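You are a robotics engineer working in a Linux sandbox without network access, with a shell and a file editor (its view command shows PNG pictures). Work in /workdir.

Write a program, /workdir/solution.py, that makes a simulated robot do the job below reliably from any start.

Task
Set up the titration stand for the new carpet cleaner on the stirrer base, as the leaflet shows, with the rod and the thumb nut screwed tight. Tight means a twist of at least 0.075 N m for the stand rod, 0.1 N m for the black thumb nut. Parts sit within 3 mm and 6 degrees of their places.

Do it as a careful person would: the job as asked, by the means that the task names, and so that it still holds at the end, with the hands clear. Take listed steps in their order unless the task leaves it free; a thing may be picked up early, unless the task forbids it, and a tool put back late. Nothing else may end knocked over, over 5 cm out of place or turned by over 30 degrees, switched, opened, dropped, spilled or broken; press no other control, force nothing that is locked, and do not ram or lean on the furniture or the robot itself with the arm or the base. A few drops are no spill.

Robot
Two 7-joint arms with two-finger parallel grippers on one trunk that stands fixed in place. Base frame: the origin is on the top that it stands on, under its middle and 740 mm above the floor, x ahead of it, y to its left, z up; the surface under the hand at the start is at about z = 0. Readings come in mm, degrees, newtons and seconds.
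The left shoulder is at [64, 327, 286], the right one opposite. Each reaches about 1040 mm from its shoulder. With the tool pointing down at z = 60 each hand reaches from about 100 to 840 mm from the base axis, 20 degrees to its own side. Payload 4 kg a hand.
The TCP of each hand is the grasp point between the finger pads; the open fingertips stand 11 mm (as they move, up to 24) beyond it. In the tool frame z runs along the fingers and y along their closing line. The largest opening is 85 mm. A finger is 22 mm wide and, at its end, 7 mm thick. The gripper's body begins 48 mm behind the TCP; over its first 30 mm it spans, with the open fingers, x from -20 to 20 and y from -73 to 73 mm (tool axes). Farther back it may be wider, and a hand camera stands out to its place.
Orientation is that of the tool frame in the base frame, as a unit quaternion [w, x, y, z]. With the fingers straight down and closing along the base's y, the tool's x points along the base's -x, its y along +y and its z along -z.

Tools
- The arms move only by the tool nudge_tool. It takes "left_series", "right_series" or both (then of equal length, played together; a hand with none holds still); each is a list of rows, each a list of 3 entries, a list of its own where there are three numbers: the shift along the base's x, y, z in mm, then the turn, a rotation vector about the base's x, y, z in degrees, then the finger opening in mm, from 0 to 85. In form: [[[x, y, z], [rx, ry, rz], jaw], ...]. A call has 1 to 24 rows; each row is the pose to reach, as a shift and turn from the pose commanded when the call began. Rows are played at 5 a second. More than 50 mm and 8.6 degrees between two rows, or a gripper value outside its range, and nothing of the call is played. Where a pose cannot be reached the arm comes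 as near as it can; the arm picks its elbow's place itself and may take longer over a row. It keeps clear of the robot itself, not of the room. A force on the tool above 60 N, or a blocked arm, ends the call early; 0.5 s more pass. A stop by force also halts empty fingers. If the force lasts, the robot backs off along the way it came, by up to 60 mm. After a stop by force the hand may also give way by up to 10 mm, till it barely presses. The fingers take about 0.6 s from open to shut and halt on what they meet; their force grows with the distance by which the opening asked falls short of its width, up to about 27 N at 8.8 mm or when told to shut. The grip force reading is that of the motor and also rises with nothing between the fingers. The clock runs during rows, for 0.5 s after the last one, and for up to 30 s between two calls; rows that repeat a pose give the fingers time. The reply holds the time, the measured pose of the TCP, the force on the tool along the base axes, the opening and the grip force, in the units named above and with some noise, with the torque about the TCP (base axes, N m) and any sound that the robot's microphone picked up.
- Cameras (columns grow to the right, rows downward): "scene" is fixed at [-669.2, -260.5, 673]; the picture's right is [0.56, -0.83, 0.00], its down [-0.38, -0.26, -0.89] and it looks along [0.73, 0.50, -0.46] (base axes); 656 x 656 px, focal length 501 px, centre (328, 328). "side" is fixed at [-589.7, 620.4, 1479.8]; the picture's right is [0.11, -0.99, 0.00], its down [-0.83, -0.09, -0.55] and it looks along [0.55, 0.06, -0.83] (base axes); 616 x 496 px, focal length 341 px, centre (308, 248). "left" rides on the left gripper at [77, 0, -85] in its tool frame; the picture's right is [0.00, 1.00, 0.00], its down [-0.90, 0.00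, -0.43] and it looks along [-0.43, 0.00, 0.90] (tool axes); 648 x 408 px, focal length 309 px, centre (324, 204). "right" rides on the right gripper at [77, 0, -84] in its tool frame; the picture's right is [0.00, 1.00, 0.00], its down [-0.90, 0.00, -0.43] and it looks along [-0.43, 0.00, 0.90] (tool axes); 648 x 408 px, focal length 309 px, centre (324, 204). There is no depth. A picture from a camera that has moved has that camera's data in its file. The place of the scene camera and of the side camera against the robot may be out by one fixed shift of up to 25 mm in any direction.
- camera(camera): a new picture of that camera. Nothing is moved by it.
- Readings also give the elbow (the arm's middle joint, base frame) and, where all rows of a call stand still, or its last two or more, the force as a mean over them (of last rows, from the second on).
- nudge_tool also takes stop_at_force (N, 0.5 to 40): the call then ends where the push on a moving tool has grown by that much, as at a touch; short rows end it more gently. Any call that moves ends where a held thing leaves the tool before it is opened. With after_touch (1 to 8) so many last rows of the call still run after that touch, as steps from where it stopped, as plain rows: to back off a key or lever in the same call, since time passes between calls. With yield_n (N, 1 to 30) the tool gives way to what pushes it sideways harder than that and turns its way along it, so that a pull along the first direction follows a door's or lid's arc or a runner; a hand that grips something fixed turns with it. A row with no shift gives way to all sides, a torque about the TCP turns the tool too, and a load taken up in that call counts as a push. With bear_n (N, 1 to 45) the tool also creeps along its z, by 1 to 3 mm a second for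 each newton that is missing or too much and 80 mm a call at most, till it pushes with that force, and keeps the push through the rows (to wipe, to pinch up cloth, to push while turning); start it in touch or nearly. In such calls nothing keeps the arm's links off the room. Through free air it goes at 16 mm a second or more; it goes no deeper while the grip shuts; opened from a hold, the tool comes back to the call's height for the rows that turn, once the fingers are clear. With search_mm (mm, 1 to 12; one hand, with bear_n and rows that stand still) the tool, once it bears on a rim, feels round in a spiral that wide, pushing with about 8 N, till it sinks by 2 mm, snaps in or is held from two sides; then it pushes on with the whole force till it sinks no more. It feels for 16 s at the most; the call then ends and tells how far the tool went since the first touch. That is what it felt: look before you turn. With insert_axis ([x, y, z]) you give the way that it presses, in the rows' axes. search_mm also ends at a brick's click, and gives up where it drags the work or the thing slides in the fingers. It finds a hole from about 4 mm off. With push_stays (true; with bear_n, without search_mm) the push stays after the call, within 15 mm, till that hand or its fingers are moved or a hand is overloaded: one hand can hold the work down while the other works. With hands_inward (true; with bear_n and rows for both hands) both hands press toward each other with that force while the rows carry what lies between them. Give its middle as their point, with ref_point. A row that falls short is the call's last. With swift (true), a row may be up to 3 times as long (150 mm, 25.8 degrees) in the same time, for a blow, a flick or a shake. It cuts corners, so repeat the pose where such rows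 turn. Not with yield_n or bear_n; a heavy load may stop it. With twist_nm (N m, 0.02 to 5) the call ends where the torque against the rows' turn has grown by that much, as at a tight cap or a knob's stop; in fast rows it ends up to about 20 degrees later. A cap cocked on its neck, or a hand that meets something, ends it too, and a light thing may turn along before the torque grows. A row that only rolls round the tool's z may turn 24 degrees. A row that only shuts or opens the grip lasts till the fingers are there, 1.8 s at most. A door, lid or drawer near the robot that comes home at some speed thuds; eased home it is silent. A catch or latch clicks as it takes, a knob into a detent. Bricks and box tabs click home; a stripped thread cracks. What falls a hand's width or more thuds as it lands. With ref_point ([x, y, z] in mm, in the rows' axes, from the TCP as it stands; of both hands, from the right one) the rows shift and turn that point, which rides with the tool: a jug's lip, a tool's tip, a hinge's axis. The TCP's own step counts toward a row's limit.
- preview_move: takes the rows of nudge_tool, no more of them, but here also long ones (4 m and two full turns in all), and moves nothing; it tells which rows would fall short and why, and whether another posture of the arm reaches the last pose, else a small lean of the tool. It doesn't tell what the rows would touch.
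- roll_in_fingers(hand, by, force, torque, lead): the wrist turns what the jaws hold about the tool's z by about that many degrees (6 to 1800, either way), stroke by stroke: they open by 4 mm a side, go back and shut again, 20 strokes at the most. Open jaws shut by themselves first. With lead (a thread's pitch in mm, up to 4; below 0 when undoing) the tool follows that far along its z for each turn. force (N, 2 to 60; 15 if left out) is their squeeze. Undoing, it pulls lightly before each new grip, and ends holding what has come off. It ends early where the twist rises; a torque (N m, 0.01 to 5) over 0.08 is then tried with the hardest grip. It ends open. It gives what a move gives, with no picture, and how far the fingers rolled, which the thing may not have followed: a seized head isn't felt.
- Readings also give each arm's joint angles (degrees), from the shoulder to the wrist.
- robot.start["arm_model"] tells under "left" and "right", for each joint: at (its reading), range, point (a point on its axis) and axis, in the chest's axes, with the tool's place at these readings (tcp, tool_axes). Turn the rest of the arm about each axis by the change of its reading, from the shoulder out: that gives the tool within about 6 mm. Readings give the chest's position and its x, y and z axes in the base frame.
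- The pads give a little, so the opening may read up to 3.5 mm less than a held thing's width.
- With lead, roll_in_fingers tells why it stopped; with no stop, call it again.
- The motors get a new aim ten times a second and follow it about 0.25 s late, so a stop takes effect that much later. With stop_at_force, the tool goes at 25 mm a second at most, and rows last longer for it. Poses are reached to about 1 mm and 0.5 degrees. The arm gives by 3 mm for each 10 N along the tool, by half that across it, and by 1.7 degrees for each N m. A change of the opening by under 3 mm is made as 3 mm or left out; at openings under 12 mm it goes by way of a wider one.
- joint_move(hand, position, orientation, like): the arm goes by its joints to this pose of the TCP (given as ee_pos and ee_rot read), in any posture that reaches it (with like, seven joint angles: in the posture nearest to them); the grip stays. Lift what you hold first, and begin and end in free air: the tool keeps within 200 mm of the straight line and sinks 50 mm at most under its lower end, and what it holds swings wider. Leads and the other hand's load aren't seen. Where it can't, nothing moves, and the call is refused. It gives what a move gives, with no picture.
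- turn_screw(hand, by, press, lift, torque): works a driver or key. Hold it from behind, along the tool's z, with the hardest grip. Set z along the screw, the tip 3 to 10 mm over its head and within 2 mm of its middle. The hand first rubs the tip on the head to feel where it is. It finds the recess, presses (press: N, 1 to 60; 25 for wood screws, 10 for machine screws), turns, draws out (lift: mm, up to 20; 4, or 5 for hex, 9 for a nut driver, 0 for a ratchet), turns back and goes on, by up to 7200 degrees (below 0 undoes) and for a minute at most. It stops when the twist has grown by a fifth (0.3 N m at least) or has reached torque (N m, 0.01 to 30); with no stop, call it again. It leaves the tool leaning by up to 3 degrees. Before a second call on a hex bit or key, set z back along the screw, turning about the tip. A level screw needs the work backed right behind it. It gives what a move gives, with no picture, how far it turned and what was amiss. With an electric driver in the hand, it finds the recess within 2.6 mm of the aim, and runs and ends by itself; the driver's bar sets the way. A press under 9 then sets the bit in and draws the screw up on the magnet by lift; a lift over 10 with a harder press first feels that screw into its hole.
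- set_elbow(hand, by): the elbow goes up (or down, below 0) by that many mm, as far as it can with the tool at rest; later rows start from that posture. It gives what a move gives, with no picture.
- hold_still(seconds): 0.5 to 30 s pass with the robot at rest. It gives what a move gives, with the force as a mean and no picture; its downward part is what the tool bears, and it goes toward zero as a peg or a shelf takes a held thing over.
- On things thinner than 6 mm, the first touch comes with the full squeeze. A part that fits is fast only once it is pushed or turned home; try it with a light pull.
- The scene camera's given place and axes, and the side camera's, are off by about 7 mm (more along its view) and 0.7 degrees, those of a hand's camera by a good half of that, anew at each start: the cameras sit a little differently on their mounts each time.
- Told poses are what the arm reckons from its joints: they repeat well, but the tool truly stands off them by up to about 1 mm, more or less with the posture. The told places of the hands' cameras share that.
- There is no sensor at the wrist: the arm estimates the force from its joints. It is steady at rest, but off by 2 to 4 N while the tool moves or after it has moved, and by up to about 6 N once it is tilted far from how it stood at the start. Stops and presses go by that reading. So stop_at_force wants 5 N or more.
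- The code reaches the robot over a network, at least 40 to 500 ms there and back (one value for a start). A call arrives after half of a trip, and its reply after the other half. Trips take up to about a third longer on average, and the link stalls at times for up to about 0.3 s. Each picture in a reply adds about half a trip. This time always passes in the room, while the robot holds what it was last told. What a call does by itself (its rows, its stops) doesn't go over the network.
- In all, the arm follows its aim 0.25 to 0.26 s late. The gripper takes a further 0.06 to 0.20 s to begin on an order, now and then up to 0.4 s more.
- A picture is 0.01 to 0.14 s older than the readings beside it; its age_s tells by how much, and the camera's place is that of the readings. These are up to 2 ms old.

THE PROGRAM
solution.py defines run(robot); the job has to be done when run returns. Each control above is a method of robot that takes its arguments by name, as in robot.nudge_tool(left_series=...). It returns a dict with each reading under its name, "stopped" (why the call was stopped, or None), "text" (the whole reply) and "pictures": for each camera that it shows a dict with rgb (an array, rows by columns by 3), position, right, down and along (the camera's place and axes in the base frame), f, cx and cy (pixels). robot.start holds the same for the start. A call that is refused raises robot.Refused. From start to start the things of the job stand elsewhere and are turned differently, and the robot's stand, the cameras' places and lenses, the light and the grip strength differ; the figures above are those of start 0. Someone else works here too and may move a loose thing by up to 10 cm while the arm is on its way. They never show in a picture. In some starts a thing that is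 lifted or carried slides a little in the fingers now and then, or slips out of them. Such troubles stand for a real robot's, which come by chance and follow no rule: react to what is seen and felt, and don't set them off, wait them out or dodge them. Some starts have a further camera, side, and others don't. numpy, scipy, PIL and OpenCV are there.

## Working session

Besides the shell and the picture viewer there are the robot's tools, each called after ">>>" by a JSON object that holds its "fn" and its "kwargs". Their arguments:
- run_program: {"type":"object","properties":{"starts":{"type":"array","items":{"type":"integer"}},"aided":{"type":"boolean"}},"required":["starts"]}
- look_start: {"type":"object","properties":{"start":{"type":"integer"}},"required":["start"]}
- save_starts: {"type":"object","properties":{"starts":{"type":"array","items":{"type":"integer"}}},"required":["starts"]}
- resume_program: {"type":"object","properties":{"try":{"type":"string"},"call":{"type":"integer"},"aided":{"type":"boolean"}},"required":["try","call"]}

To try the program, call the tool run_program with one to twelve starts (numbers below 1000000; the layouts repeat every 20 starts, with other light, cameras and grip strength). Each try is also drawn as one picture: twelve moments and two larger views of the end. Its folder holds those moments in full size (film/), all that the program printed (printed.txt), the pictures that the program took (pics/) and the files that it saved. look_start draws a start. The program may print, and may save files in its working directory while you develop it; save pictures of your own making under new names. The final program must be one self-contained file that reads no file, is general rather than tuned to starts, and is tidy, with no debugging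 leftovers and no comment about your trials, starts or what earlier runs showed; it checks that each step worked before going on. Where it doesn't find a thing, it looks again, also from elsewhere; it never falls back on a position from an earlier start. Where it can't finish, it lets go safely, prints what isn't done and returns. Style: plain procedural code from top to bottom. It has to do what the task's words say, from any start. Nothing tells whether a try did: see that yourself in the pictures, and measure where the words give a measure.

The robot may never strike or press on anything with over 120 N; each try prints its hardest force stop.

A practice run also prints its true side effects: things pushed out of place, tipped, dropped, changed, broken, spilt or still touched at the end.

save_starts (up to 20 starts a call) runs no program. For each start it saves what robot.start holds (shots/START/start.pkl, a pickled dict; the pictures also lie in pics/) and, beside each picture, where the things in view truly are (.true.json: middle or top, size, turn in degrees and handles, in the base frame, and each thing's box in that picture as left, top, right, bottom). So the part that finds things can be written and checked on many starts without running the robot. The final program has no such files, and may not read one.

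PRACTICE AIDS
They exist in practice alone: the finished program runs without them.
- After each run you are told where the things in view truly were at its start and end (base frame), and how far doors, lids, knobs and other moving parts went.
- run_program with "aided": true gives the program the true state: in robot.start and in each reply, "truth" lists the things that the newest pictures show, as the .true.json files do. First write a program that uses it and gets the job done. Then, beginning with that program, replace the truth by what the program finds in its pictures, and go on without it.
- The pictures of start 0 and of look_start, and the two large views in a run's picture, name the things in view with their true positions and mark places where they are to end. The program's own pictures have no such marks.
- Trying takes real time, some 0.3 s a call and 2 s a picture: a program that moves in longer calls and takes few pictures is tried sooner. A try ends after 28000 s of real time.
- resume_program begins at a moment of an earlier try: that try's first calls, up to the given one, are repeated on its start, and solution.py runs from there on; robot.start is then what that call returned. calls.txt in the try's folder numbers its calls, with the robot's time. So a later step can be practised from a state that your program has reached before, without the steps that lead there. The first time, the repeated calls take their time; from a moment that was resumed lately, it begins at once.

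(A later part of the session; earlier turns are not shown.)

```bash
cd /workdir/dev/src; cat 40_move.py 50_plan.py
```

```text
# ---------------------------------------------------------------- moving

CLUTTER = 85.0      # no loose part stands higher than this


def measured(hand):
    readings = state["readings"]
    w, x, y, z = readings[hand + "_ee_rot"]
    pose = at(*(readings[hand + "_ee_pos"] + state[hand]["shift"]))
    pose[:3, :3] = Rotation.from_quat([x, y, z, w]).as_matrix()
    return pose


def joints_of(hand):
    return np.array(state["readings"][hand + "_joint angles"])


def opening_of(hand):
    return state["readings"][hand + "_opening"]


def check_arrival(hand, goal):
    off, askew = apart(measured(hand), goal)
    if state["readings"]["stopped"] or off > 4 or askew > 3:
        state[hand]["aim"] = measured(hand)
        note("  arrival", hand, off, askew, state["readings"]["stopped"], state["readings"]["text"][:400])  # dev
        raise Trouble(f"the {hand} hand did not get where it was sent")
    state[hand]["aim"] = goal


def slide(hand, goal, jaw=None, step=40.0, hold=0, force=None):
    """Move in a straight line. With a force the move ends at a touch; tells whether it did."""
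    arm = state[hand]
    arm["jaw"] = arm["jaw"] if jaw is None else float(jaw)
    shift, twist = step_between(arm["aim"], goal)
    count = int(np.ceil(max(np.linalg.norm(shift) / step, np.linalg.norm(twist) / 8.4, 1)))
    if count + hold > 24:
        part_way = arm["aim"] @ offset(np.r_[shift @ arm["aim"][:3, :3], twist @ arm["aim"][:3, :3]] * 20 / count)
        return slide(hand, part_way, step=step * 1.001, force=force) or slide(hand, goal, None, step, hold, force)
    shares = list(np.arange(1, count + 1) / count) + [1.0] * hold
    rows = [[(shift * share).tolist(), (twist * share).tolist(), arm["jaw"]] for share in shares]
    options = {} if force is None else {"stop_at_force": force}
    state["readings"] = state["robot"].nudge_tool(**{hand + "_series": rows}, **options)
    left = (goal[:3, 3] - measured(hand)[:3, 3]) @ unit(shift)
    if force is not None and (state["readings"]["stopped"] or left > 3):
        arm["aim"] = at(*(-left * unit(shift))) @ goal if state["readings"]["stopped"] else goal
        if apart(arm["aim"], measured(hand))[0] > 1.2 and state["readings"]["stopped"]:
            arm["aim"] = measured(hand)
        return True
    check_arrival(hand, goal)
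    return False


def rise(hand, height, step=25.0):
    slide(hand, raised(state[hand]["aim"], height), step=step)


def set_jaw(hand, opening, hold=1):
    slide(hand, state[hand]["aim"], jaw=opening, hold=hold)


def hand_balls(hand):
    """Balls that fill the hand and what it holds, in the tool's frame."""
    balls = [PALM, fingers(max(opening_of(hand), 0))]
    if state[hand]["load"]:
        name, pose = state[hand]["load"]
        balls.append(balls_of(placed(pose, SHAPES[name])))
    return np.vstack(balls)


def surroundings(hand):
    return obstacles() + arm_solids(other(hand), joints_of(other(hand)))


def is_free(hand, start, end, balls, solids, needs):
    """Whether the arm stays clear on the direct way between two postures.

    Near each end the gaps may be as small as they are there; they must grow with the distance.
    """
    corners = apply(forward(hand, np.linspace(start, end, 9))[2], [[0, 0, 100], [100, 0, -90]])
    length = np.linalg.norm(np.diff(corners, axis=0), axis=-1).max(-1).sum()
    joints = np.linspace(start, end, int(length / 14) + 2)
    gaps = gaps_at(hand, joints, balls, solids)
    way = np.linspace(0, length, len(joints))[:, None] * 0.1
    return np.all(gaps >= np.minimum(needs[2], np.minimum(needs[0] + way, needs[1] + way[::-1]) - 3))


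def gaps_at(hand, joints, balls, solids):
    """For each posture: the hand's gap to the solids, the arm's, and the hand's height over the clutter."""
    tools = forward(hand, joints)[2]
    lowest = (apply(tools, balls[:, :3])[..., 2] - balls[:, 3]).min(-1)
    return np.stack([clearance(tools, balls, solids), arm_gap(hand, joints, PALM[::2], solids),
                     lowest - state["clutter"]], -1)


def route(hand, target, margin):
    """Postures that lead to the target posture through free air, or None."""
    solids, balls = surroundings(hand), hand_balls(hand)
    nodes = np.array([joints_of(hand), target])
    wanted = np.array([margin, margin, 15.0])
    vias = []
    for joints in nodes:
        tool = forward(hand, joints)[2]
        inward = unit((SHOULDER[hand] - tool[:3, 3]) * [1, 1, 0])
        vias += [at(*(inward * back + UP * up)) @ tool for up, back in ((60, 0), (140, 0), (230, 0), (140, 120), (260, 120))]
        facing = at(*SHOULDER[hand][:2], 0, np.degrees(np.arctan2(-inward[1], -inward[0])))
        roll = np.clip(joints[6] * SIGNS[hand][6], -150, 150)
        vias += [facing @ at(out, 0, up, 180) @ DOWN @ turn(2, roll) for out, up in ((250, 440), (340, 510))]
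    joints, costs = posture_costs(hand, np.array(vias), solids)
    vias = joints[np.arange(len(vias)), costs.argmin(-1)][np.isfinite(costs.min(-1))]
    if len(vias):
        nodes = np.vstack([nodes, vias[np.all(gaps_at(hand, vias, balls, solids) > 0.6 * wanted, axis=-1)]])
    gaps = gaps_at(hand, nodes, balls, solids)
    effort = np.linalg.norm((nodes[:, None] - nodes) * [1, 1, 0.6, 1, 0.4, 0.4, 0.3], axis=-1) + 20 * (1 - np.eye(len(nodes)))
    queue, reached = [(0.0, 0.0, [0])], set()
    while queue:
        _, spent, path = heapq.heappop(queue)
        here = path[-1]
        if here in reached or (here and not is_free(
                hand, nodes[path[-2]], nodes[here], balls, solids, (gaps[path[-2]], gaps[here], wanted))):
            continue
        if here == 1:
            return nodes[path]
        reached.add(here)
        for onward in set(range(len(nodes))) - reached:
            total = spent + effort[here, onward]
            heapq.heappush(queue, (total + effort[onward, 1], total, path + [onward]))
    return None


def swing(hand, start, end, goal):
    """Go by the joints, in halves where the tool would stray far from the straight line."""
    points = forward(hand, np.linspace(start, end, 9))[2][:, :3, 3]
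    stray = np.linalg.norm(points - np.linspace(points[0], points[-1], 9), axis=1).max()
    if stray > 130 or points[:, 2].min() < points[[0, -1], 2].min() - 25:
        middle = (start + end) / 2
        swing(hand, start, middle, forward(hand, middle)[2])
        swing(hand, middle, end, goal)
        return
    x, y, z, w = Rotation.from_matrix(goal[:3, :3]).as_quat().tolist()
    try:
        state["readings"] = state["robot"].joint_move(
            hand=hand, position=(goal[:3, 3] - state[hand]["shift"]).tolist(), orientation=[w, x, y, z], like=end.tolist())
    except state["robot"].Refused as refusal:
        raise Trouble(f"the {hand} arm cannot move there: {refusal}") from None
    check_arrival(hand, goal)


def travel(hand, goal, swivel=None):
    """Bring the tool to a pose through free air."""
    if swivel is None:
        joints, costs = posture_costs(hand, goal[None], surroundings(hand))
        if not np.isfinite(costs.min()):
            raise Trouble(f"a place is out of the {hand} hand's reach")
        swivel = SWIVELS[costs.argmin()]
    for margin in (30.0, 18.0, 10.0):
        path = route(hand, postures(hand, goal, np.array([swivel]))[0], margin)
        if path is not None:
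            break
    else:
        raise Trouble(f"the {hand} arm finds no free way")
    for i in range(1, len(path)):
        swing(hand, path[i - 1], path[i], goal if i == len(path) - 1 else forward(hand, path[i])[2])


def near_shoulder(hand, bearing, out, up, lean=0.0, roll=0.0):
    """A tool pose on a bearing from the shoulder; unrolled, the camera is on the far side."""
    return at(*SHOULDER[hand][:2], 0, bearing) @ at(out, 0, up) @ turn(1, -lean) @ turn(2, 180 + roll) @ DOWN


def bearing_to(hand, pose):
    x, y = pose[:2, 3] - SHOULDER[hand][:2]
    return np.degrees(np.arctan2(y, x))


def rest_pose(hand):
    """Where a hand waits: swung outward from the stand, as far as the wall allows."""
    outward = 1 if hand == "left" else -1
    for away in range(0, 140, 5):
        pose = near_shoulder(hand, bearing_to(hand, world["stand"]) + outward * away, 270, 400)
        if (np.linalg.inv(world["stand"]) @ pose)[1, 3] > ROOM_BEHIND - 150:
            break
    return pose


def park(hand):
    pose = rest_pose(hand)
    if np.linalg.norm(measured(hand)[:3, 3] - pose[:3, 3]) > 30:
        travel(hand, pose, 0.0)


def draw_in(hand):
    """Lift the hand and bring it close to its shoulder."""
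    rise(hand, max(0.0, 380 - state[hand]["aim"][2, 3]))
    close = state[hand]["aim"].copy()
    close[:3, 3] = near_shoulder(hand, bearing_to(hand, close), 250, 400)[:3, 3]
    slide(hand, close)




# ---------------------------------------------------------------- choosing grips

TILTS = np.array([0.0, 12, -12, 24, -24, 36, -36, 48, -48, 60, -60])
YAWS = np.arange(0.0, 360, 15)
BAR_DROP = 40.0     # the fingers reach no deeper into the beaker


def grip_on(name, point, yaw, tilt, pose=np.eye(4)):
    """The tool's pose in a part's frame, drawn back far enough for the fingertips to clear the table."""
    tip = finger_reach(PARTS[name]["width"])
    grip = at(0, *point, yaw) @ turn(1, -tilt) @ DOWN @ at(z=12 - tip)
    lowest = apply(pose @ grip, [[-11, 0, tip], [11, 0, tip]])[:, 2].min()
    return np.linalg.inv(pose) @ raised(pose @ grip, max(0.0, 1.8 - lowest))


def free_height(name, pose, solids):
    """How far a part must be over this pose to be clear of everything on its way up."""
    heights = np.arange(20.0, 320, 5)
    gaps = clearance(np.array([raised(pose, h) for h in heights]), balls_of(SHAPES[name]), solids)
    tight = np.nonzero(gaps < 6)[0]
    return max(40.0, heights[tight[-1]] + 16) if len(tight) else 40.0


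def stroke_costs(name, poses, opening, height, solids, own):
    """For each hand, the cost of each tool pose with the straight way up from it, and the best swivel."""
    jaws = np.vstack([fingers(PARTS[name]["width"]), fingers(opening)])
    gap = np.minimum(clearance(poses, PALM, solids + TABLE + own), clearance(poses, jaws, solids))
    for level in np.arange(12, height + 12, 12):
        free = gap > 1.5
        if free.any():
            gap[free] = np.minimum(gap[free], clearance(raised(poses[free], level), np.vstack([PALM, jaws]), solids))
    free = gap > 1.5
    costs, swivels = {}, {}
    for hand in HANDS:
        costs[hand], swivels[hand] = np.full(gap.shape, np.inf), np.zeros(gap.shape)
        if free.any():
            around = solids + arm_solids(other(hand), postures(other(hand), rest_pose(other(hand)))[0])
            low_joints, low = posture_costs(hand, poses[free], around)
            high_joints, high = posture_costs(hand, raised(poses[free], height), around)
            cost = np.where(np.abs(high_joints - low_joints)[..., 4:].max(-1) < 60, (low + high) / 2, np.inf)
            costs[hand][free] = cost.min(-1) + 10 * np.exp(-gap[free] / 4) + np.exp(-gap[free] / 15)
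            swivels[hand][free] = SWIVELS[cost.argmin(-1)]
    return costs, swivels


def plan_move(name, goal, same, without=None):
    """Choose the hand and the grip with which a part goes from where it is to the goal, or give None."""
    part, start = PARTS[name], world[name]
    solids = obstacles(without=[name, without])
    yaws = np.array(part.get("closing", YAWS), float)
    turned = (yaws[None, :] - yaws[:, None]) % 360
    allowed = np.where(np.isin(turned, same), 0, np.inf) if same else 0
    top = apply(start, balls_of(part["solids"])[:, :3])[:, 2].max() + 12
    over_top = height_of(name) - part["grips"][0][1]
    grip_level = apply(start, [0, *part["grips"][0]])[2]
    above = max(top + 45, CLUTTER + 30) - grip_level
    lift = max(free_height(name, start, solids), above, CLUTTER + 15 - start[2, 3])
    hover = max(free_height(name, goal, solids), over_top + 45, CLUTTER + 15 - goal[2, 3])
    leaning = (TILTS / (10 if name == "stir bar" else 24)) ** 2 + (TILTS != 0) * 0.5
    best = dict(cost=np.inf)
    for rank, point in enumerate(part["grips"]):
        grips = np.array([[grip_on(name, point, yaw, tilt, start) for yaw in yaws] for tilt in TILTS])
        puts = stroke_costs(name, goal @ grips, part["width"] + 8, hover, solids, placed(goal, part["solids"]))
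        for spare, penalty in ((18, 1.5 * rank), (8, 1.5 * rank + 2)):
            if best["cost"] < penalty + 3:
                continue
            picks = stroke_costs(name, start @ grips, part["width"] + spare, lift, solids, placed(start, part["solids"]))
            for hand in HANDS:
                total = picks[0][hand][:, :, None] + puts[0][hand][:, None, :] + allowed + leaning[:, None, None] + penalty
                t, i, j = np.unravel_index(total.argmin(), total.shape)
                if total[t, i, j] < best["cost"]:
                    best = dict(cost=total[t, i, j], hand=hand, point=point, grip=grips[t, i], turn=turned[i, j],
                                opening=part["width"] + spare, low=top + 15 - grip_level, above=above, lift=lift,
                                hover=hover, swivels=(picks[1][hand][t, i], puts[1][hand][t, j]))
                    best["tilt"] = TILTS[t]  # dev
    return best if np.isfinite(best["cost"]) else None


def plan_to_seat(name, without=None):
    goal = raised(seat_of(name), BAR_DROP if name == "stir bar" else 0)
    return plan_move(name, goal, PARTS[name].get("same"), without)


def free_places(name):
    """Places on the table beside the stand with room all round, the roomiest first."""
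    places = np.array([world["stand"] @ at(x, y) for x in range(-400, 251, 50) for y in range(-200, 151, 50)])
    room = np.minimum(distance(places[:, :3, 3] + 30 * UP, obstacles(without=[name]), 130.0),
                      distance(places[:, :3, 3] + 150 * UP, obstacles(without=[name]), 130.0))
    far = np.linalg.norm(places[:, :2, 3] - world["stand"][:2, 3], axis=1)
    return places[np.argsort(far / 12 - room)[:6]]


def plan_making_way(name):
    """With no grip that leads to the seat: a move of the part itself, or of a neighbour, to a free place."""
    loose = [thing for thing in PARTS if thing in world and thing not in seated and "slot" not in PARTS[thing]]
    for mover in sorted(loose, key=lambda thing: apart(world[thing], world[name])[0])[:4]:
        if mover == name or plan_to_seat(name, without=mover):
            for place in free_places(mover):
                plan = plan_move(mover, place, None)
                if plan:
                    return mover, plan, place
    raise Trouble(f"no grip on the {name} was found")
```

```bash
cd /workdir/dev/src; cat 55_looks.py 60_sight.py 65_search.py
```

```text
# ---------------------------------------------------------------- how the things look

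def rim(solid, level=1):
    """The closed line round a solid's top (level 1) or bottom (level -1)."""
    pose, half, corner, _ = solid
    angles = np.radians(np.arange(2.5, 363, 5))
    out = np.c_[np.cos(angles), np.sin(angles)]
    return apply(pose, np.c_[np.sign(out) * (half[:2] - corner) + out * corner, np.full(len(out), level * half[2])])


def circle(radius, z, x=0.0, y=0.0):
    return rim(cylinder(radius, z, z, x, y))


def row(x, y, z, count=8):
    """Points on a line; each coordinate is one value or a pair for the two ends."""
    return np.stack([np.linspace(*np.resize(value, 2), count) for value in (x, y, z)], -1)


def beaker_rim(angles):
    radius = 29.9 + 4.7 * np.clip(1 - np.abs(angles) / 21, 0, 1)
    return np.c_[radius * np.cos(np.radians(angles)), radius * np.sin(np.radians(angles)), np.full(len(angles), 80.3)]


# Brightness, red over green and blue over green (logarithms, against the table's), and how far each may stray.
COLOURS = {
    "table": ((0, 0, 0), (0.6, 0.1, 0.08)),
    "white": ((0.85, 0.18, 0.07), (0.35, 0.14, 0.18)),
    "grey": ((0.35, 0.16, 0.13), (0.3, 0.1, 0.1)),
    "dark": ((-0.65, 0.19, 0.11), (0.65, 0.11, 0.12)),
    "red": ((-0.1, 0.95, -0.07), (0.7, 0.42, 0.3)),
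    "orange": ((0, 0.75, -0.65), (0.7, 0.3, 0.35)),
    "yellow": ((0.4, 0.3, -0.85), (0.6, 0.25, 0.55)),
    "green": ((0.1, -0.62, -0.4), (0.7, 0.4, 0.28)),
    "blue": ((0, -0.19, 0.33), (0.7, 0.18, 0.17)),
    "navy": ((-0.3, 0.1, 0.65), (0.7, 0.2, 0.35)),
}


def vial_look(colour):
    return dict(spots=[(colour, 1, circle(7, 66)), (colour, -0.5, circle(17, 66))])


# For each thing: spots where a colour is expected (weight above 0) or ruled out (below 0), all points of
# a spot at one height; edges besides those of its solids; and solids, where it looks unlike its shape.
LOOKS = {
    "stand": dict(
        spots=[("white", 0.25, rim(box(140, 170, DECK, DECK, corner=70))), ("dark", 0.25, circle(32.3, 57, y=RING_Y)),
               ("yellow", 0.3, circle(15.3, 60, CUP_X, CUP_Y)), ("green", 0.3, circle(15.3, 60, -CUP_X, CUP_Y))],
        solids=[box(159.3, 189.1, 4.3, 44.1), cylinder(35, 46, 57, y=RING_Y, wall=5.4), cylinder(2.95, 46, 148.8, y=29.1),
                cylinder(17.35, 46, 60.8, CUP_X, CUP_Y, wall=4.1), cylinder(17.35, 46, 60.8, -CUP_X, CUP_Y, wall=4.1)],
        lines=[circle(29.6, 57, y=RING_Y), circle(13.2, 60.8, CUP_X, CUP_Y), circle(13.2, 60.8, -CUP_X, CUP_Y)]),
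    "rack": dict(
        spots=[("grey", 0.25, row((-120, 120), y, RACK_TOP, 16)) for y in (-15, 15)]
        + [("blue", 0.25, circle(12, 120)), ("navy", 0.2, circle(4, 115, 50)), ("orange", 0.2, circle(3, 115, 100))],
        solids=[box(260, 40, 86, RACK_TOP), RACK[1]]),
    "leaflet": dict(
        spots=[("white", 0.5, row((-205, 205), 11, 10)), ("white", -0.4, row((-205, 205), -4, 10))]
        + [("white", weight, row(x, (25, 45), 50)) for x, weight in ((-218, -0.2), (-202, 0.25), (202, 0.25), (218, -0.2))],
        solids=[], lines=list(apply(turn(0, -27.0), [row(-210, 0, (0, 297)), row(210, 0, (0, 297)), row((-210, 210), 0, 0)]))),
    "stand rod": dict(),
    "long red spacer": dict(
        spots=[("red", 0.7, circle(9.3, 81)), ("red", 0.3, circle(4, 40)), ("red", -0.5, circle(17, 81))],
        lines=[circle(6.6, 81.3)]),
    "beaker": dict(
        spots=[("glint", 1, circle(29.9, 80)), ("glint", 0.5, circle(26, 2)),
               ("glint", -0.6, circle(37, 80)), ("glint", -0.6, circle(23, 80))],
        solids=[], lines=[beaker_rim(np.arange(-180, 181, 3.0)), circle(26.1, 2)]),
    "stir bar": dict(
        spots=[("white", 1, row((-11, 11), 0, 5)), ("white", -1, rim(box(42, 19, 5, 5, corner=9.5)))],
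        solids=[], lines=[rim(box(30, 6.4, 5, 5, corner=3.2))]),
    "electrode head": dict(
        spots=[("white", 1, rim(box(50, 127, 20, 20))), ("white", -0.6, rim(box(70, 147, 20, 20))),
               ("white", -0.15, circle(3, 20, 0, 51.6)), ("white", -0.15, circle(7.5, 20, -14.3, -47))],
        lines=[circle(radius, 20.3, x, y) for radius, x, y in (
            (6.4, 0, 51.6), (3.3, 0, 10.5), (7.8, 0, -20.5), (10.1, -14.3, -47), (6.3, 15.6, -47.55))]),
    "temperature probe": dict(),
    "pH electrode": dict(),
    "short black spacer": dict(
        spots=[("dark", 0.7, circle(8, 49)), ("dark", 0.3, circle(6, 15)), ("dark", -0.7, circle(16.5, 49))],
        lines=[circle(6.6, 49)]),
    "burette": dict(),
    "burette arm": dict(
        spots=[("white", 1, rim(box(23, 95, 12, 12))), ("white", -0.6, rim(box(40, 112, 12, 12))),
               ("white", -0.2, circle(3, 12, 0, 36)), ("white", -0.2, circle(3, 12, 0, -36))],
        lines=[circle(7.35, 12, 0, 36), circle(7.35, 12, 0, -36)]),
    "thumb nut": dict(
        spots=[("dark", 1, circle(11, 20)), ("dark", -0.8, circle(20, 20))],
        lines=[circle(3.5, 20.2)]),
    "funnel": dict(solids=[cylinder(18.2, 38.6, 48.1)], lines=[circle(16.5, 48.1)]),
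    "yellow vial": vial_look("yellow"),
    "green vial": vial_look("green"),
}
MOUNT_FREEDOM = (3, 3, 5, 0.4, 0.4, 0.4)
FLAT = (8, 8, 0, 0, 0, 8)
WIDE, NARROW = (9, 6, 4, 2.5, 1.5), (4, 3, 2, 1.5)
SURE = 0.3


# ---------------------------------------------------------------- fitting outlines to pictures

def spaced(line, pitch):
    """Evenly spaced points on a polyline, with its direction at each (x, y, z, dx, dy, dz)."""
    run = np.r_[0, np.cumsum(np.linalg.norm(np.diff(line, axis=0), axis=1))]
    count = int(np.clip(run[-1] / pitch + 0.37, 4, 100))
    before, after = (np.stack([np.interp((np.arange(count) + share) * run[-1] / count, run, axis) for axis in line.T], -1)
                     for share in (0.49, 0.51))
    return np.c_[(before + after) / 2, unit(after - before)]


def outline(name, eye):
    """Points on the edges of a thing that can show to an eye, in the thing's frame."""
    look = LOOKS[name]
    lines = list(look.get("lines", []))
    for solid in look.get("solids", SHAPES[name]):
        top, bottom = rim(solid), rim(solid, -1)
        sideways = np.cross(solid[0][:3, 2], solid[0][:3, 3] - eye)
        spread = unit(top - eye) @ sideways
        lines += [top, bottom] + [np.array([top[i], bottom[i]]) for i in (spread.argmin(), spread.argmax())]
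    return np.vstack([spaced(line, min(2.0, np.ptp(line, axis=0).max() / 5)) for line in lines])


def take_picture(hand):
    state["last"] = state["robot"].camera(camera=hand); keep(hand); return view_of(hand, state["last"]["pictures"][hand])  # dev
    return view_of(hand, state["robot"].camera(camera=hand)["pictures"][hand])


def view_of(hand, picture):
    pose = at(*picture["position"])
    pose[:3, :3] = Rotation.from_matrix(np.array([picture["right"], picture["down"], picture["along"]]).T).as_matrix()
    tool = measured(hand)
    balls = np.vstack([PALM[:11], fingers(max(opening_of(hand), 0))])
    screens = arm_solids(hand, joints_of(hand))[:2] + arm_solids(other(hand), joints_of(other(hand)))
    return dict(hand=hand, pose=pose, tool=tool, focal=picture["f"], centre=np.array([picture["cx"], picture["cy"]]) - 0.5,
                image=cv2.GaussianBlur(picture["rgb"].astype(np.float32), (0, 0), 0.7),
                balls=np.c_[apply(tool, balls[:, :3]), balls[:, 3]], screens=screens)


def camera_pose(view, mount=None):
    """Where a picture was taken from. The mount is how far the camera sits off its told place."""
    arm = state[view["hand"]]
    return at(*arm["shift"]) @ view["pose"] @ offset(arm["mount"] if mount is None else mount)


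def project(view, points, mount=None):
    local = apply(np.linalg.inv(camera_pose(view, mount)), points)
    return view["centre"] + view["focal"] * local[..., :2] / np.maximum(local[..., 2:], 1e-3)


def sample(image, pixels):
    """The picture's values at a two-dimensional array of pixels."""
    return cv2.remap(image, pixels.astype(np.float32), None, cv2.INTER_LINEAR, borderMode=cv2.BORDER_REPLICATE)


def in_sight(view, points, solids):
    """Which points lie in the picture and are hidden neither by the solids nor by the robot."""
    eye = camera_pose(view)[:3, 3]
    seen = np.all(np.abs(project(view, points) - view["centre"]) < view["centre"] - 4, axis=-1)
    rays = eye - points
    gaps = view["balls"][:, :3] - eye
    along = np.clip(-unit(rays) @ gaps.T, 0, np.linalg.norm(rays, axis=1, keepdims=True) - 4)
    aside = (gaps ** 2).sum(-1) + along ** 2 + 2 * along * (unit(rays) @ gaps.T)
    seen &= np.all(aside > (view["balls"][:, 3] + 2.5) ** 2, axis=1)
    for solid in solids + view["screens"]:
        pose, half = solid[:2]
        start, way = (points - pose[:3, 3]) @ pose[:3, :3], rays @ pose[:3, :3] + 1e-9
        ends = (-half - start) / way, (half - start) / way
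        enter, leave = np.minimum(*ends).max(1).clip(0), np.maximum(*ends).min(1).clip(None, 1)
        hit = seen & (enter < leave)
        if hit.any():
            passing = points[hit] + rays[hit] * np.linspace(enter[hit], leave[hit], 11)[..., None]
            seen[hit] = distance(passing, [solid]).min(0) > -0.25
    return seen


def screens_for(name):
    """The solids that can hide a thing: glass does not."""
    return obstacles(without=[name, "beaker"])


def find_edges(view, pixels, normals, reach, line_width):
    """Where the picture has an edge (or a bright line) along each normal, and how marked it is."""
    lag = 2 if line_width is None else int(round(2 * line_width))
    steps = np.arange(-int(2 * reach) - 1 - lag, int(2 * reach) + 2 + lag) / 2
    along = normals[:, None, ::-1] * [1, -1]
    profile = sum(sample(view["image"], pixels[:, None] + normals[:, None] * steps[:, None] + along * side)
                  for side in (-1, 0, 1)) / 3
    before, middle, after = profile[:, :-2 * lag], profile[:, lag:-lag], profile[:, 2 * lag:]
    if line_width is None:
        strength = np.linalg.norm(after - before, axis=-1)
    else:
        strength = (middle - (before + after) / 2 - np.abs(after - before) / 4).mean(-1) * 2
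    steps = steps[lag + 1:-lag - 1]
    before, middle, after = strength[:, :-2], strength[:, 1:-1], strength[:, 2:]
    peaks = np.where((middle >= before) & (middle > after), middle.clip(0), 0)
    best = np.arange(len(pixels)), (np.sqrt(peaks) * np.exp(-0.5 * (steps / reach) ** 2)).argmax(1)
    fine = (before - after)[best] / np.minimum((before + after - 2 * middle)[best], -1e-6) / 4
    return steps[best[1]] + fine.clip(-0.25, 0.25), peaks[best] / (2.5 + 0.05 * profile.mean((1, 2)))


def fit(name, pose, views, freedom, reaches=WIDE, about=np.eye(4), calibrate=False):
    """Move a thing until its outline lies on the pictures' edges.

    The freedom tells how far it may be off along and about the axes of a frame in the thing; the
    reaches, in pixels, how far edges are sought in each round. Gives the pose and the share of the
    visible outline that the pictures bear out (nan if it is hidden). Calibrating fits the mount too.
    """
    solids = screens_for(name)
    arm = state[views[0]["hand"]]
    spread = np.r_[freedom, MOUNT_FREEDOM if calibrate else []]
    change = np.r_[np.zeros(6), arm["mount"] if calibrate else []]
    free = np.nonzero(spread)[0]

    def pose_for(trial):
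        return pose @ about @ offset(trial) @ np.linalg.inv(about)

    def pixels_of(view, points, trial):
        return project(view, apply(pose_for(trial), points), trial[6:] if calibrate else None)

    for reach in reaches:
        now, rows, misses, weights = pose_for(change), [], [], []
        for view in views:
            eye = apply(np.linalg.inv(now), camera_pose(view)[:3, 3])
            points = outline(name, eye)
            own = [] if name == "beaker" else placed(now, LOOKS[name].get("solids", SHAPES[name]))
            points = points[in_sight(view, apply(now, points[:, :3]), solids + own)]
            if len(points) < 16:
                continue
            pixels = pixels_of(view, points[:, :3], change)
            normals = unit(pixels_of(view, points[:, :3] + 0.1 * points[:, 3:], change) - pixels)[:, ::-1] * [1, -1]
            width = 1.5 + view["focal"] / np.linalg.norm(eye - [0, 0, 60]) if name == "beaker" else None
            miss, strength = find_edges(view, pixels, normals, reach, width)
            rows.append(np.stack([((pixels_of(view, points[:, :3], change + 0.01 * step) - pixels) * normals).sum(1) / 0.01
                                  for step in np.eye(len(change))[free]], -1))
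            misses.append(miss)
            weights.append(np.clip(strength - 0.7, 0, 1))
        if not rows:
            return pose, np.nan
        rows, misses, weights = np.vstack(rows), np.concatenate(misses), np.concatenate(weights)
        step = np.zeros(len(free))
        for _ in range(8):
            trust = weights / (1 + ((misses - rows @ step) / (reach / 4)) ** 2)
            step = np.linalg.solve(rows.T * trust @ rows + np.diag(spread[free] ** -2.0),
                                   rows.T * trust @ misses - change[free] / spread[free] ** 2)
        change[free] += step
        if calibrate:
            arm["mount"] = change[6:].copy()
    state["res"] = misses - rows @ step, weights  # dev
    return pose_for(change), np.sum(weights * (np.abs(misses - rows @ step) < 1.2)) / (len(weights) + 8)


# ---------------------------------------------------------------- searching pictures

def likeness(view, colour):
    """How much each pixel looks like a colour, from 0 to 1. A glint is a thin bright line."""
    logs = np.log(view["image"] + 6)
    tints = cv2.transform(logs, np.array([[1 / 3, 1 / 3, 1 / 3], [1, -1, 0], [0, -1, 1]]))
    if colour == "glint":
        ground = cv2.morphologyEx(tints[..., 0], cv2.MORPH_OPEN, np.ones((7, 7)))
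        return np.clip((tints[..., 0] - ground - 0.03) / 0.13, 0, 1)
    few = tints[::4, ::4].reshape(-1, 3)
    greenish = few[np.argsort(np.abs(few[:, 1] + few[:, 2] + 0.33))[:max(300, np.sum(np.abs(few[:, 1] + few[:, 2] + 0.33) < 0.12))]]
    middle, stray = np.array(COLOURS[colour])
    away = cv2.transform(tints, np.c_[np.diag(1 / stray), -(np.median(greenish, 0) + middle) / stray])
    return np.exp(-cv2.transform(away * away, np.ones((1, 3))) ** 2)


def evidence(views, colour, points, weights):
    """How much the pictures show a colour at an array of points, with a weight for each picture and point."""
    total = sum(weight * sample(likeness(view, colour), project(view, points))
                for view, weight in zip(views, weights) if weight.any())
    return total / (sum(weights) + 0.1)


def candidates(name, views, centre, reach, count):
    """The poses on the table, within reach of a point, where the pictures' colours suit a thing best."""
    spots, cell = LOOKS[name]["spots"], 2.5 if name in PARTS else 4.0
    size = max(np.abs(points[:, :2]).max() for _, _, points in spots)
    steps = np.arange(-reach - size, reach + size, cell)
    grid = np.stack(np.meshgrid(steps + centre[0], steps + centre[1], [0.0]), -1)[:, :, 0]
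    coarse, solids = grid[2::4, 2::4] + spots[0][2][0] * UP, screens_for(name)
    weights = [cv2.resize(in_sight(view, coarse.reshape(-1, 3), solids).reshape(coarse.shape[:2]).astype(np.float32),
                          grid.shape[:2]) for view in views]
    if not any(weight.any() for weight in weights):
        return []
    unseen = 0.1 / (sum(weights) + 0.1)
    maps = [weight * (evidence(views, colour, grid + points[0] * UP, weights) + unseen * (weight < 0))
            for colour, weight, points in spots]
    marks = [spaced(points, max(cell, size / 6))[:, :3] for _, _, points in spots]
    is_round = name == "beaker" or (name in PARTS and "same" not in PARTS[name])
    best, best_yaw = np.full(grid.shape[:2], -1.0), np.zeros(grid.shape[:2])
    for yaw in np.arange(0, 360, 360 if is_round else min(15, 250 / size)):
        score = np.zeros(grid.shape[:2], np.float32)
        for values, points in zip(maps, marks):
            shifts = np.rint(apply(turn(2, yaw), points) / cell).astype(int)
            score += sum(np.roll(values, (-y, -x), (0, 1)) for x, y, _ in shifts) / len(shifts)
        best_yaw[score > best] = yaw
        best = np.maximum(best, score)
    best[np.abs(grid - centre)[..., :2].max(-1) > reach] = -1
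    found = []
    for _ in range(count):
        peak = np.unravel_index(best.argmax(), best.shape)
        found.append((best[peak], at(*grid[peak], best_yaw[peak])))
        best[np.linalg.norm(grid - grid[peak], axis=-1) < 15] = -1
    return found


def turned_to_spout(pose, views):
    """The beaker's pose, turned to where its rim bulges out."""
    poses = pose @ turn(2, np.arange(0.0, 360, 3))
    spout = beaker_rim(np.arange(-12.0, 13, 2))
    plain = unit(spout * [1, 1, 0]) * 29.9 + spout * UP
    score = 0
    for sign, line in ((1, spout), (-1, plain)):
        points = apply(poses, line)
        weights = [in_sight(view, points.reshape(-1, 3), screens_for("beaker")).reshape(len(poses), -1) for view in views]
        score = score + sign * evidence(views, "glint", points, weights).mean(1)
    return poses[score.argmax()]


def find(name, views, centre, reach):
    """Search the pictures for a thing that stands on the table, and note its pose. Tells whether it was found."""
    world.pop(name, None)
    best = SURE
    for score, pose in candidates(name, views, centre, reach, 3):
        pose, support = fit(name, pose, views, FLAT)
        if name == "beaker":
            pose, support = fit(name, turned_to_spout(pose, views), views, FLAT, NARROW)
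        note("    find", name, "%.2f %.2f" % (score, support), miss(name, pose))  # dev
        if score * support > best:
            best, world[name] = score * support, pose
    return name in world
```

```bash
cd /workdir/dev/src; cat 70_survey.py 80_job.py 82_screw.py
```

```text
# ---------------------------------------------------------------- looking round

# Bearings and distances from each shoulder, from which the hand cameras cover the table.
FAN = {"left": [(-15, 290), (15, 290), (45, 290), (30, 580), (7, 580), (-16, 580), (-40, 580), (-72, 330)],
       "right": [(-20, 330), (10, 330), (40, 330), (75, 250), (55, 540), (25, 580)]}
AHEAD = np.array([400.0, 100.0, 0.0])
# Loose parts in the order of the search: those that are found rule out places for the less marked ones.
LOOSE = ["electrode head", "burette arm", "long red spacer", "yellow vial", "green vial", "short black spacer",
         "thumb nut", "beaker", "stir bar"]


def look_from(hand, pose):
    """A list with the picture from a tool pose; it is empty where the hand cannot safely get there."""
    if clearance(pose, hand_balls(hand), surroundings(hand)) < 30:
        return []
    try:
        travel(hand, pose)
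    except Trouble:
        return []
    return [take_picture(hand)]


def look_at(hand, target, span, elevation, roll):
    """Look at a point from a distance; with no roll, the camera looks away from the shoulder."""
    pose = at(*target, bearing_to(hand, at(*target)) + 180 + roll) @ turn(1, elevation - 64.5) @ DOWN
    return look_from(hand, pose @ at(*(span * np.array([0.43, 0, -0.903]) - CAMERA)))


def sweep_table(swing_by=0.0, lean=25.0):
    views = []
    for hand in HANDS:
        park(other(hand))
        for bearing, out in FAN[hand]:
            views += look_from(hand, near_shoulder(hand, bearing + swing_by, out, 350 if out > 500 else 380, lean))
    return views


def find_stand():
    views = []
    for hand, bearing, out in (("left", -45, 290), ("left", -20, 290), ("left", -60, 400), ("right", 40, 330)):
        views += look_from(hand, near_shoulder(hand, bearing, out, 380, 25))
        if views and find("stand", views[-1:], AHEAD, 500):
            return views
    raise Trouble("the stirrer base was not found")


def calibrate(views):
    """Fit each camera's mount to its pictures of the stand, and make both arms agree on the stand's place."""
    fitted = {}
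    for hand in HANDS:
        own = [view for view in views if view["hand"] == hand]
        if own:
            pose, support = fit("stand", world["stand"], own, (8, 8, 0.5, 0, 0, 8), (14, 10, 7, 5, 3, 2, 1.5, 1.5),
                                calibrate=True)
            note("calibrate", hand, len(own), "%.2f" % support, miss("stand", pose), state[hand]["mount"])  # dev
            if support > 0.5:
                fitted[hand] = pose
            else:
                state[hand]["mount"] = np.zeros(6)
    if fitted:
        mean = np.mean(list(fitted.values()), axis=0)
        world["stand"] = at(*mean[:2, 3], 0, heading(mean))
    for hand, pose in fitted.items():
        change = world["stand"][:3, 3] - pose[:3, 3]
        state[hand]["shift"] = state[hand]["shift"] + change
        state[hand]["aim"] = at(*change) @ state[hand]["aim"]
    return len(fitted) == 2


def find_all(names, views):
    """Find things all over the table, with more pictures from elsewhere where some are missing."""
    for swing_by, lean in ((12, 10), (-10, 35), (None, None)):
        names = [name for name in names if not find(name, views, apply(world["stand"], [-100, 0, 0]), 520)]
        if not names:
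            return
        if lean:
            views += sweep_table(swing_by, lean)
    raise Trouble("not found: " + ", ".join(names))


def find_furniture(views):
    find_all(["rack", "leaflet"], views)
    for name, part in PARTS.items():
        if "slot" in part:
            world[name] = world["rack"] @ part["slot"]
    state["clutter"] = CLUTTER


def survey():
    for hand in HANDS:
        draw_in(hand)
    views = find_stand() + sweep_table()
    calibrate(views)
    find_furniture(views)
    close_views = []
    for hand in HANDS[::-1]:
        park(other(hand))
        for roll, elevation, span in ((-135, 70, 270), (-70, 60, 270), (0, 88, 250), (0, 55, 270), (70, 60, 270), (135, 70, 270)):
            close_views += look_at(hand, apply(world["stand"], [0, 0, DECK]), span, elevation, roll)
    if not calibrate(views + close_views):
        raise Trouble("the stirrer base could not be measured")
    find_furniture(views)
    find_all(LOOSE, views)


def recognise(name, pose, views, freedom=FLAT):
    """Whether the pictures show a part at about this pose; if so, note where it is exactly."""
    pose, support = fit(name, pose, views, freedom)
    note("    recognise", name, "%.2f" % support, miss(name, pose))  # dev
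    if support > LOOKS[name].get("sure", 0.52):
        world[name] = pose
    return support > LOOKS[name].get("sure", 0.52)


def look_for(name, centre):
    """Find a part that is not where it was thought to be: first close by, then all over the table."""
    world.pop(name, None)
    known = [seat_of(name)] + ([world["rack"] @ PARTS[name]["slot"]] if "slot" in PARTS[name] else [])
    for hand in sorted(HANDS, key=lambda hand: np.linalg.norm(centre - SHOULDER[hand])):
        park(other(hand))
        views = []
        for roll, elevation, span in ((0, 70, 330), (-80, 70, 330), (80, 70, 330), (0, 88, 400), (180, 75, 400)):
            more = look_at(hand, centre * [1, 1, 0], span, elevation, roll)
            views += more
            if more and (any(recognise(name, pose, views) for pose in known)
                         or (name in LOOSE and find(name, views, centre * [1, 1, 0], 160))):
                return
    if name not in LOOSE:
        raise Trouble(f"the {name} was not found")
    find_all([name], sweep_table())


def check_surroundings(name, view):
    """Make sure that a part and its neighbours are still where the grip was planned for."""
    before = world[name]
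    for thing in LOOSE:
        if thing != name and thing in world and thing not in seated and apart(world[thing], before)[0] < 150:
            if fit(thing, world[thing], [view], FLAT)[1] < 0.2:
                state["lost"][thing] = world.pop(thing)[:3, 3]
                raise Trouble(f"the {thing} is not where it was")
    if not recognise(name, before, [view], FLAT if "same" in PARTS[name] else (8, 8, 0, 0, 0, 0)):
        state["lost"][name] = world.pop(name)[:3, 3]
        raise Trouble(f"the {name} is not where it was")
    if max(apart(world[name], before)) > 5:
        raise Trouble(f"the {name} has shifted")


def check_stand(view):
    """Measure the stand afresh from where the hand is; what is on it goes along."""
    before = world["stand"]
    pose, support = fit("stand", before, [view], (1, 1, 0, 0, 0, 0.5), NARROW)
    note("    stand %.2f" % support, (np.linalg.inv(before) @ pose)[:2, 3], "%.2f" % heading(np.linalg.inv(before) @ pose))  # dev
    if support > 0.45:
        for name in ["stand"] + seated:
            world[name] = pose @ np.linalg.inv(before) @ world[name]
    if "electrode head" in seated:
        recognise("electrode head", world["electrode head"], [view], (0.5, 0.5, 0, 0, 0, 0.5))


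# ---------------------------------------------------------------- handling the parts

# Sideways steps that are tried in turn when a part catches on a rim.
PECKS = [np.zeros(2)] + [radius * np.array([np.cos(angle), np.sin(angle)])
                         for radius, first in ((0.6, 0), (1.2, 30), (1.9, 0)) for angle in np.radians(np.arange(first, 360, 60))]


def holds(hand, name):
    return abs(opening_of(hand) - PARTS[name]["width"] + 1) < 4


def check_hold(hand, freedom):
    """Check that the hand still has its part, and measure where the part lies in the fingers. Gives the picture."""
    name, hold = state[hand]["load"]
    if not holds(hand, name):
        raise Trouble(f"the {name} slipped")
    view, grip = take_picture(hand), np.linalg.inv(hold)
    about = at(*grip[:3, 3], np.degrees(np.arctan2(-grip[0, 1], grip[1, 1])))
    pose, support = fit(name, view["tool"] @ hold, [view], freedom, WIDE, about)
    note("    hold", name, "%.2f" % support, "op", opening_of(hand), (np.linalg.inv(view["tool"] @ hold @ about) @ pose @ about)[:3, 3], miss(name, pose))  # dev
    if support > 0.35 and name != "stir bar":
        hold = np.linalg.inv(view["tool"]) @ pose
    state[hand]["load"] = name, hold
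    view["screens"] += placed(view["tool"] @ hold, SHAPES[name])
    return view


def pick(name, plan):
    hand, width = plan["hand"], PARTS[name]["width"]
    note("plan", name, hand, "tilt", plan["tilt"], "cost %.1f" % plan["cost"], plan["point"], plan["opening"], np.array(plan["swivels"]))  # dev
    park(other(hand))
    set_jaw(hand, plan["opening"], hold=0)
    travel(hand, raised(world[name] @ plan["grip"], plan["above"]), plan["swivels"][0])
    check_surroundings(name, take_picture(hand))
    slide(hand, raised(world[name] @ plan["grip"], plan["low"]))
    check_surroundings(name, take_picture(hand))
    grasp = world[name] @ plan["grip"]
    slide(hand, raised(grasp, plan["low"]))
    if slide(hand, grasp, step=10, force=10):
        raise Trouble(f"the fingers met something at the {name}")
    set_jaw(hand, max(0.0, width - 12), hold=2)
    if not holds(hand, name):
        set_jaw(hand, plan["opening"])
        raise Trouble(f"the fingers did not close on the {name}")
    state[hand]["origin"] = world.pop(name), plan
    state[hand]["load"] = name, np.linalg.inv(measured(hand)) @ state[hand]["origin"][0]
    if name in seated:
        seated.remove(name)
    check_hold(hand, (0, 2, 0, 0, 0, 3 if "same" in PARTS[name] else 0))
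    slide(hand, raised(grasp, plan["lift"]), step=20)
    check_hold(hand, (0, 0.5, 3, 0, 0, 0))


def lower(hand, goal, slack):
    """Lower the held part to within the slack of its goal, feeling sideways where it catches on a rim."""
    centre, aside, level, tries = np.zeros(2), np.zeros(2), np.inf, 0
    while True:
        tool = at(*aside) @ goal @ np.linalg.inv(state[hand]["load"][1])
        slide(hand, raised(tool, state[hand]["aim"][2, 3] - tool[2, 3]))
        slide(hand, raised(tool, -3), step=2, force=7)
        short = measured(hand)[2, 3] - tool[2, 3]
        note("    down %.1f" % short, aside, measured(hand)[:2, 3] - tool[:2, 3], state["readings"][hand + "_ft_force"], state["readings"]["stopped"])  # dev
        if short < slack:
            return short
        rise(hand, 4)
        if short < level - 4:
            centre, level, tries = aside, short, 0
            check_hold(hand, (0, 0.3, 3, 0, 0, 0))
        if tries == len(PECKS):
            raise Trouble(f"the {state[hand]['load'][0]} does not go down")
        aside, tries = centre + PECKS[tries], tries + 1


def let_go(hand, pose, height):
    """Open the fingers and rise, leaving the part at this pose."""
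    name = state[hand]["load"][0]
    for spare in (-3, 0.2, 4) if name == "stir bar" else (8,):
        set_jaw(hand, PARTS[name]["width"] + spare)
    state[hand]["load"], world[name] = None, pose
    rise(hand, height)


def put(name, plan, place=None):
    """Carry the held part to a place on the table or, with none, to its seat."""
    hand, drop = plan["hand"], BAR_DROP if name == "stir bar" and place is None else 0.0

    def goal():
        return (seat_of(name) if place is None else place) @ turn(2, plan["turn"])

    def over_goal(height):
        return raised(goal() @ np.linalg.inv(state[hand]["load"][1]), drop + height)

    travel(hand, over_goal(plan["hover"]), plan["swivels"][1])
    view = check_hold(hand, (0, 0.5, 3, 0, 0, 0))
    if place is None:
        check_stand(view)
    slide(hand, over_goal(plan["hover"]))
    if drop:
        if slide(hand, over_goal(0), step=10, force=8):
            raise Trouble("the fingers met the beaker")
        short = 0.0
    else:
        short = lower(hand, goal(), PARTS[name].get("screw", (0, 4.5))[1])
    let_go(hand, raised(goal(), short if "screw" in PARTS[name] else 0), plan["hover"])
    note("SEAT", name, miss(name, world[name]))  # dev
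    if drop:
        look_into_beaker(hand)
    elif not recognise(name, world[name], [take_picture(hand)], (3, 3, 0, 0, 0, 4 if "same" in PARTS[name] else 0)):
        note("UNSEEN", name)  # dev


def put_back(hand):
    """Set what the hand holds down where it came from."""
    name, hold = state[hand]["load"]
    origin, plan = state[hand]["origin"]
    travel(hand, raised(origin @ np.linalg.inv(hold), plan["lift"] + (0 if holds(hand, name) else 50)), plan["swivels"][0])
    tool = origin @ np.linalg.inv(hold)
    slide(hand, raised(tool, -3), step=2, force=7)
    let_go(hand, origin, plan["lift"])


# ---------------------------------------------------------------- screwing

STROKE = 150.0      # how far the wrist rolls at a time


def screw(name):
    """Turn a part that stands on its thread down until it is tight."""
    part, seat = PARTS[name], seat_of(name)
    opening = part["width"] + 10
    grips = seat @ np.array([[grip_on(name, part["grips"][0], yaw - roll, 0.0) for roll in np.arange(0.0, STROKE + 1, 15)]
                             for yaw in YAWS])
    costs, choices = stroke_costs(name, grips, opening, 70, obstacles(without=[name]), [])[0], []
    for hand in HANDS:
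        smooth = np.abs(np.diff(postures(hand, grips)[:, :, 0, 6], axis=1)).max(-1) < 30
        total = np.where(smooth, costs[hand].mean(-1) + costs[hand].max(-1), np.inf)
        choices.append((total.min(), hand, total.argmin()))
    cost, hand, best = min(choices)
    note("screw", name, hand, cost)  # dev
    if not np.isfinite(cost):
        raise Trouble(f"no hand can turn the {name}")
    park(other(hand))
    set_jaw(hand, opening, hold=0)
    travel(hand, raised(grips[best, 0], 75), 0.0)
    for _ in range(40):
        height = max(world[name][2, 3] - seat[2, 3], -1.0)
        if slide(hand, raised(grips[best, 0], height), opening, step=10, force=10 if measured(hand)[2, 3] > grips[best, 0, 2, 3] + 20 else None):
            raise Trouble(f"the fingers met something at the {name}")
        reply = state["readings"] = state["robot"].roll_in_fingers(hand=hand, by=STROKE, force=15, torque=part["screw"][0], lead=1.0)
        state[hand]["aim"] = measured(hand)
        world[name] = raised(world[name], -reply["fingers rolled"] / 360)
        if reply["stopped"]:
            break
    note("  screwed", name, "%.1f" % (world[name][2, 3] - seat[2, 3]), reply["stopped"], reply["fingers rolled"], reply[hand + "_ft_torque"])  # dev
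    rise(hand, 70)
    if "torque asked for" not in str(reply["stopped"]) or world[name][2, 3] > seat[2, 3] + 2.5:
        raise Trouble(f"the {name} did not come tight on its seat")
    world[name] = seat
```

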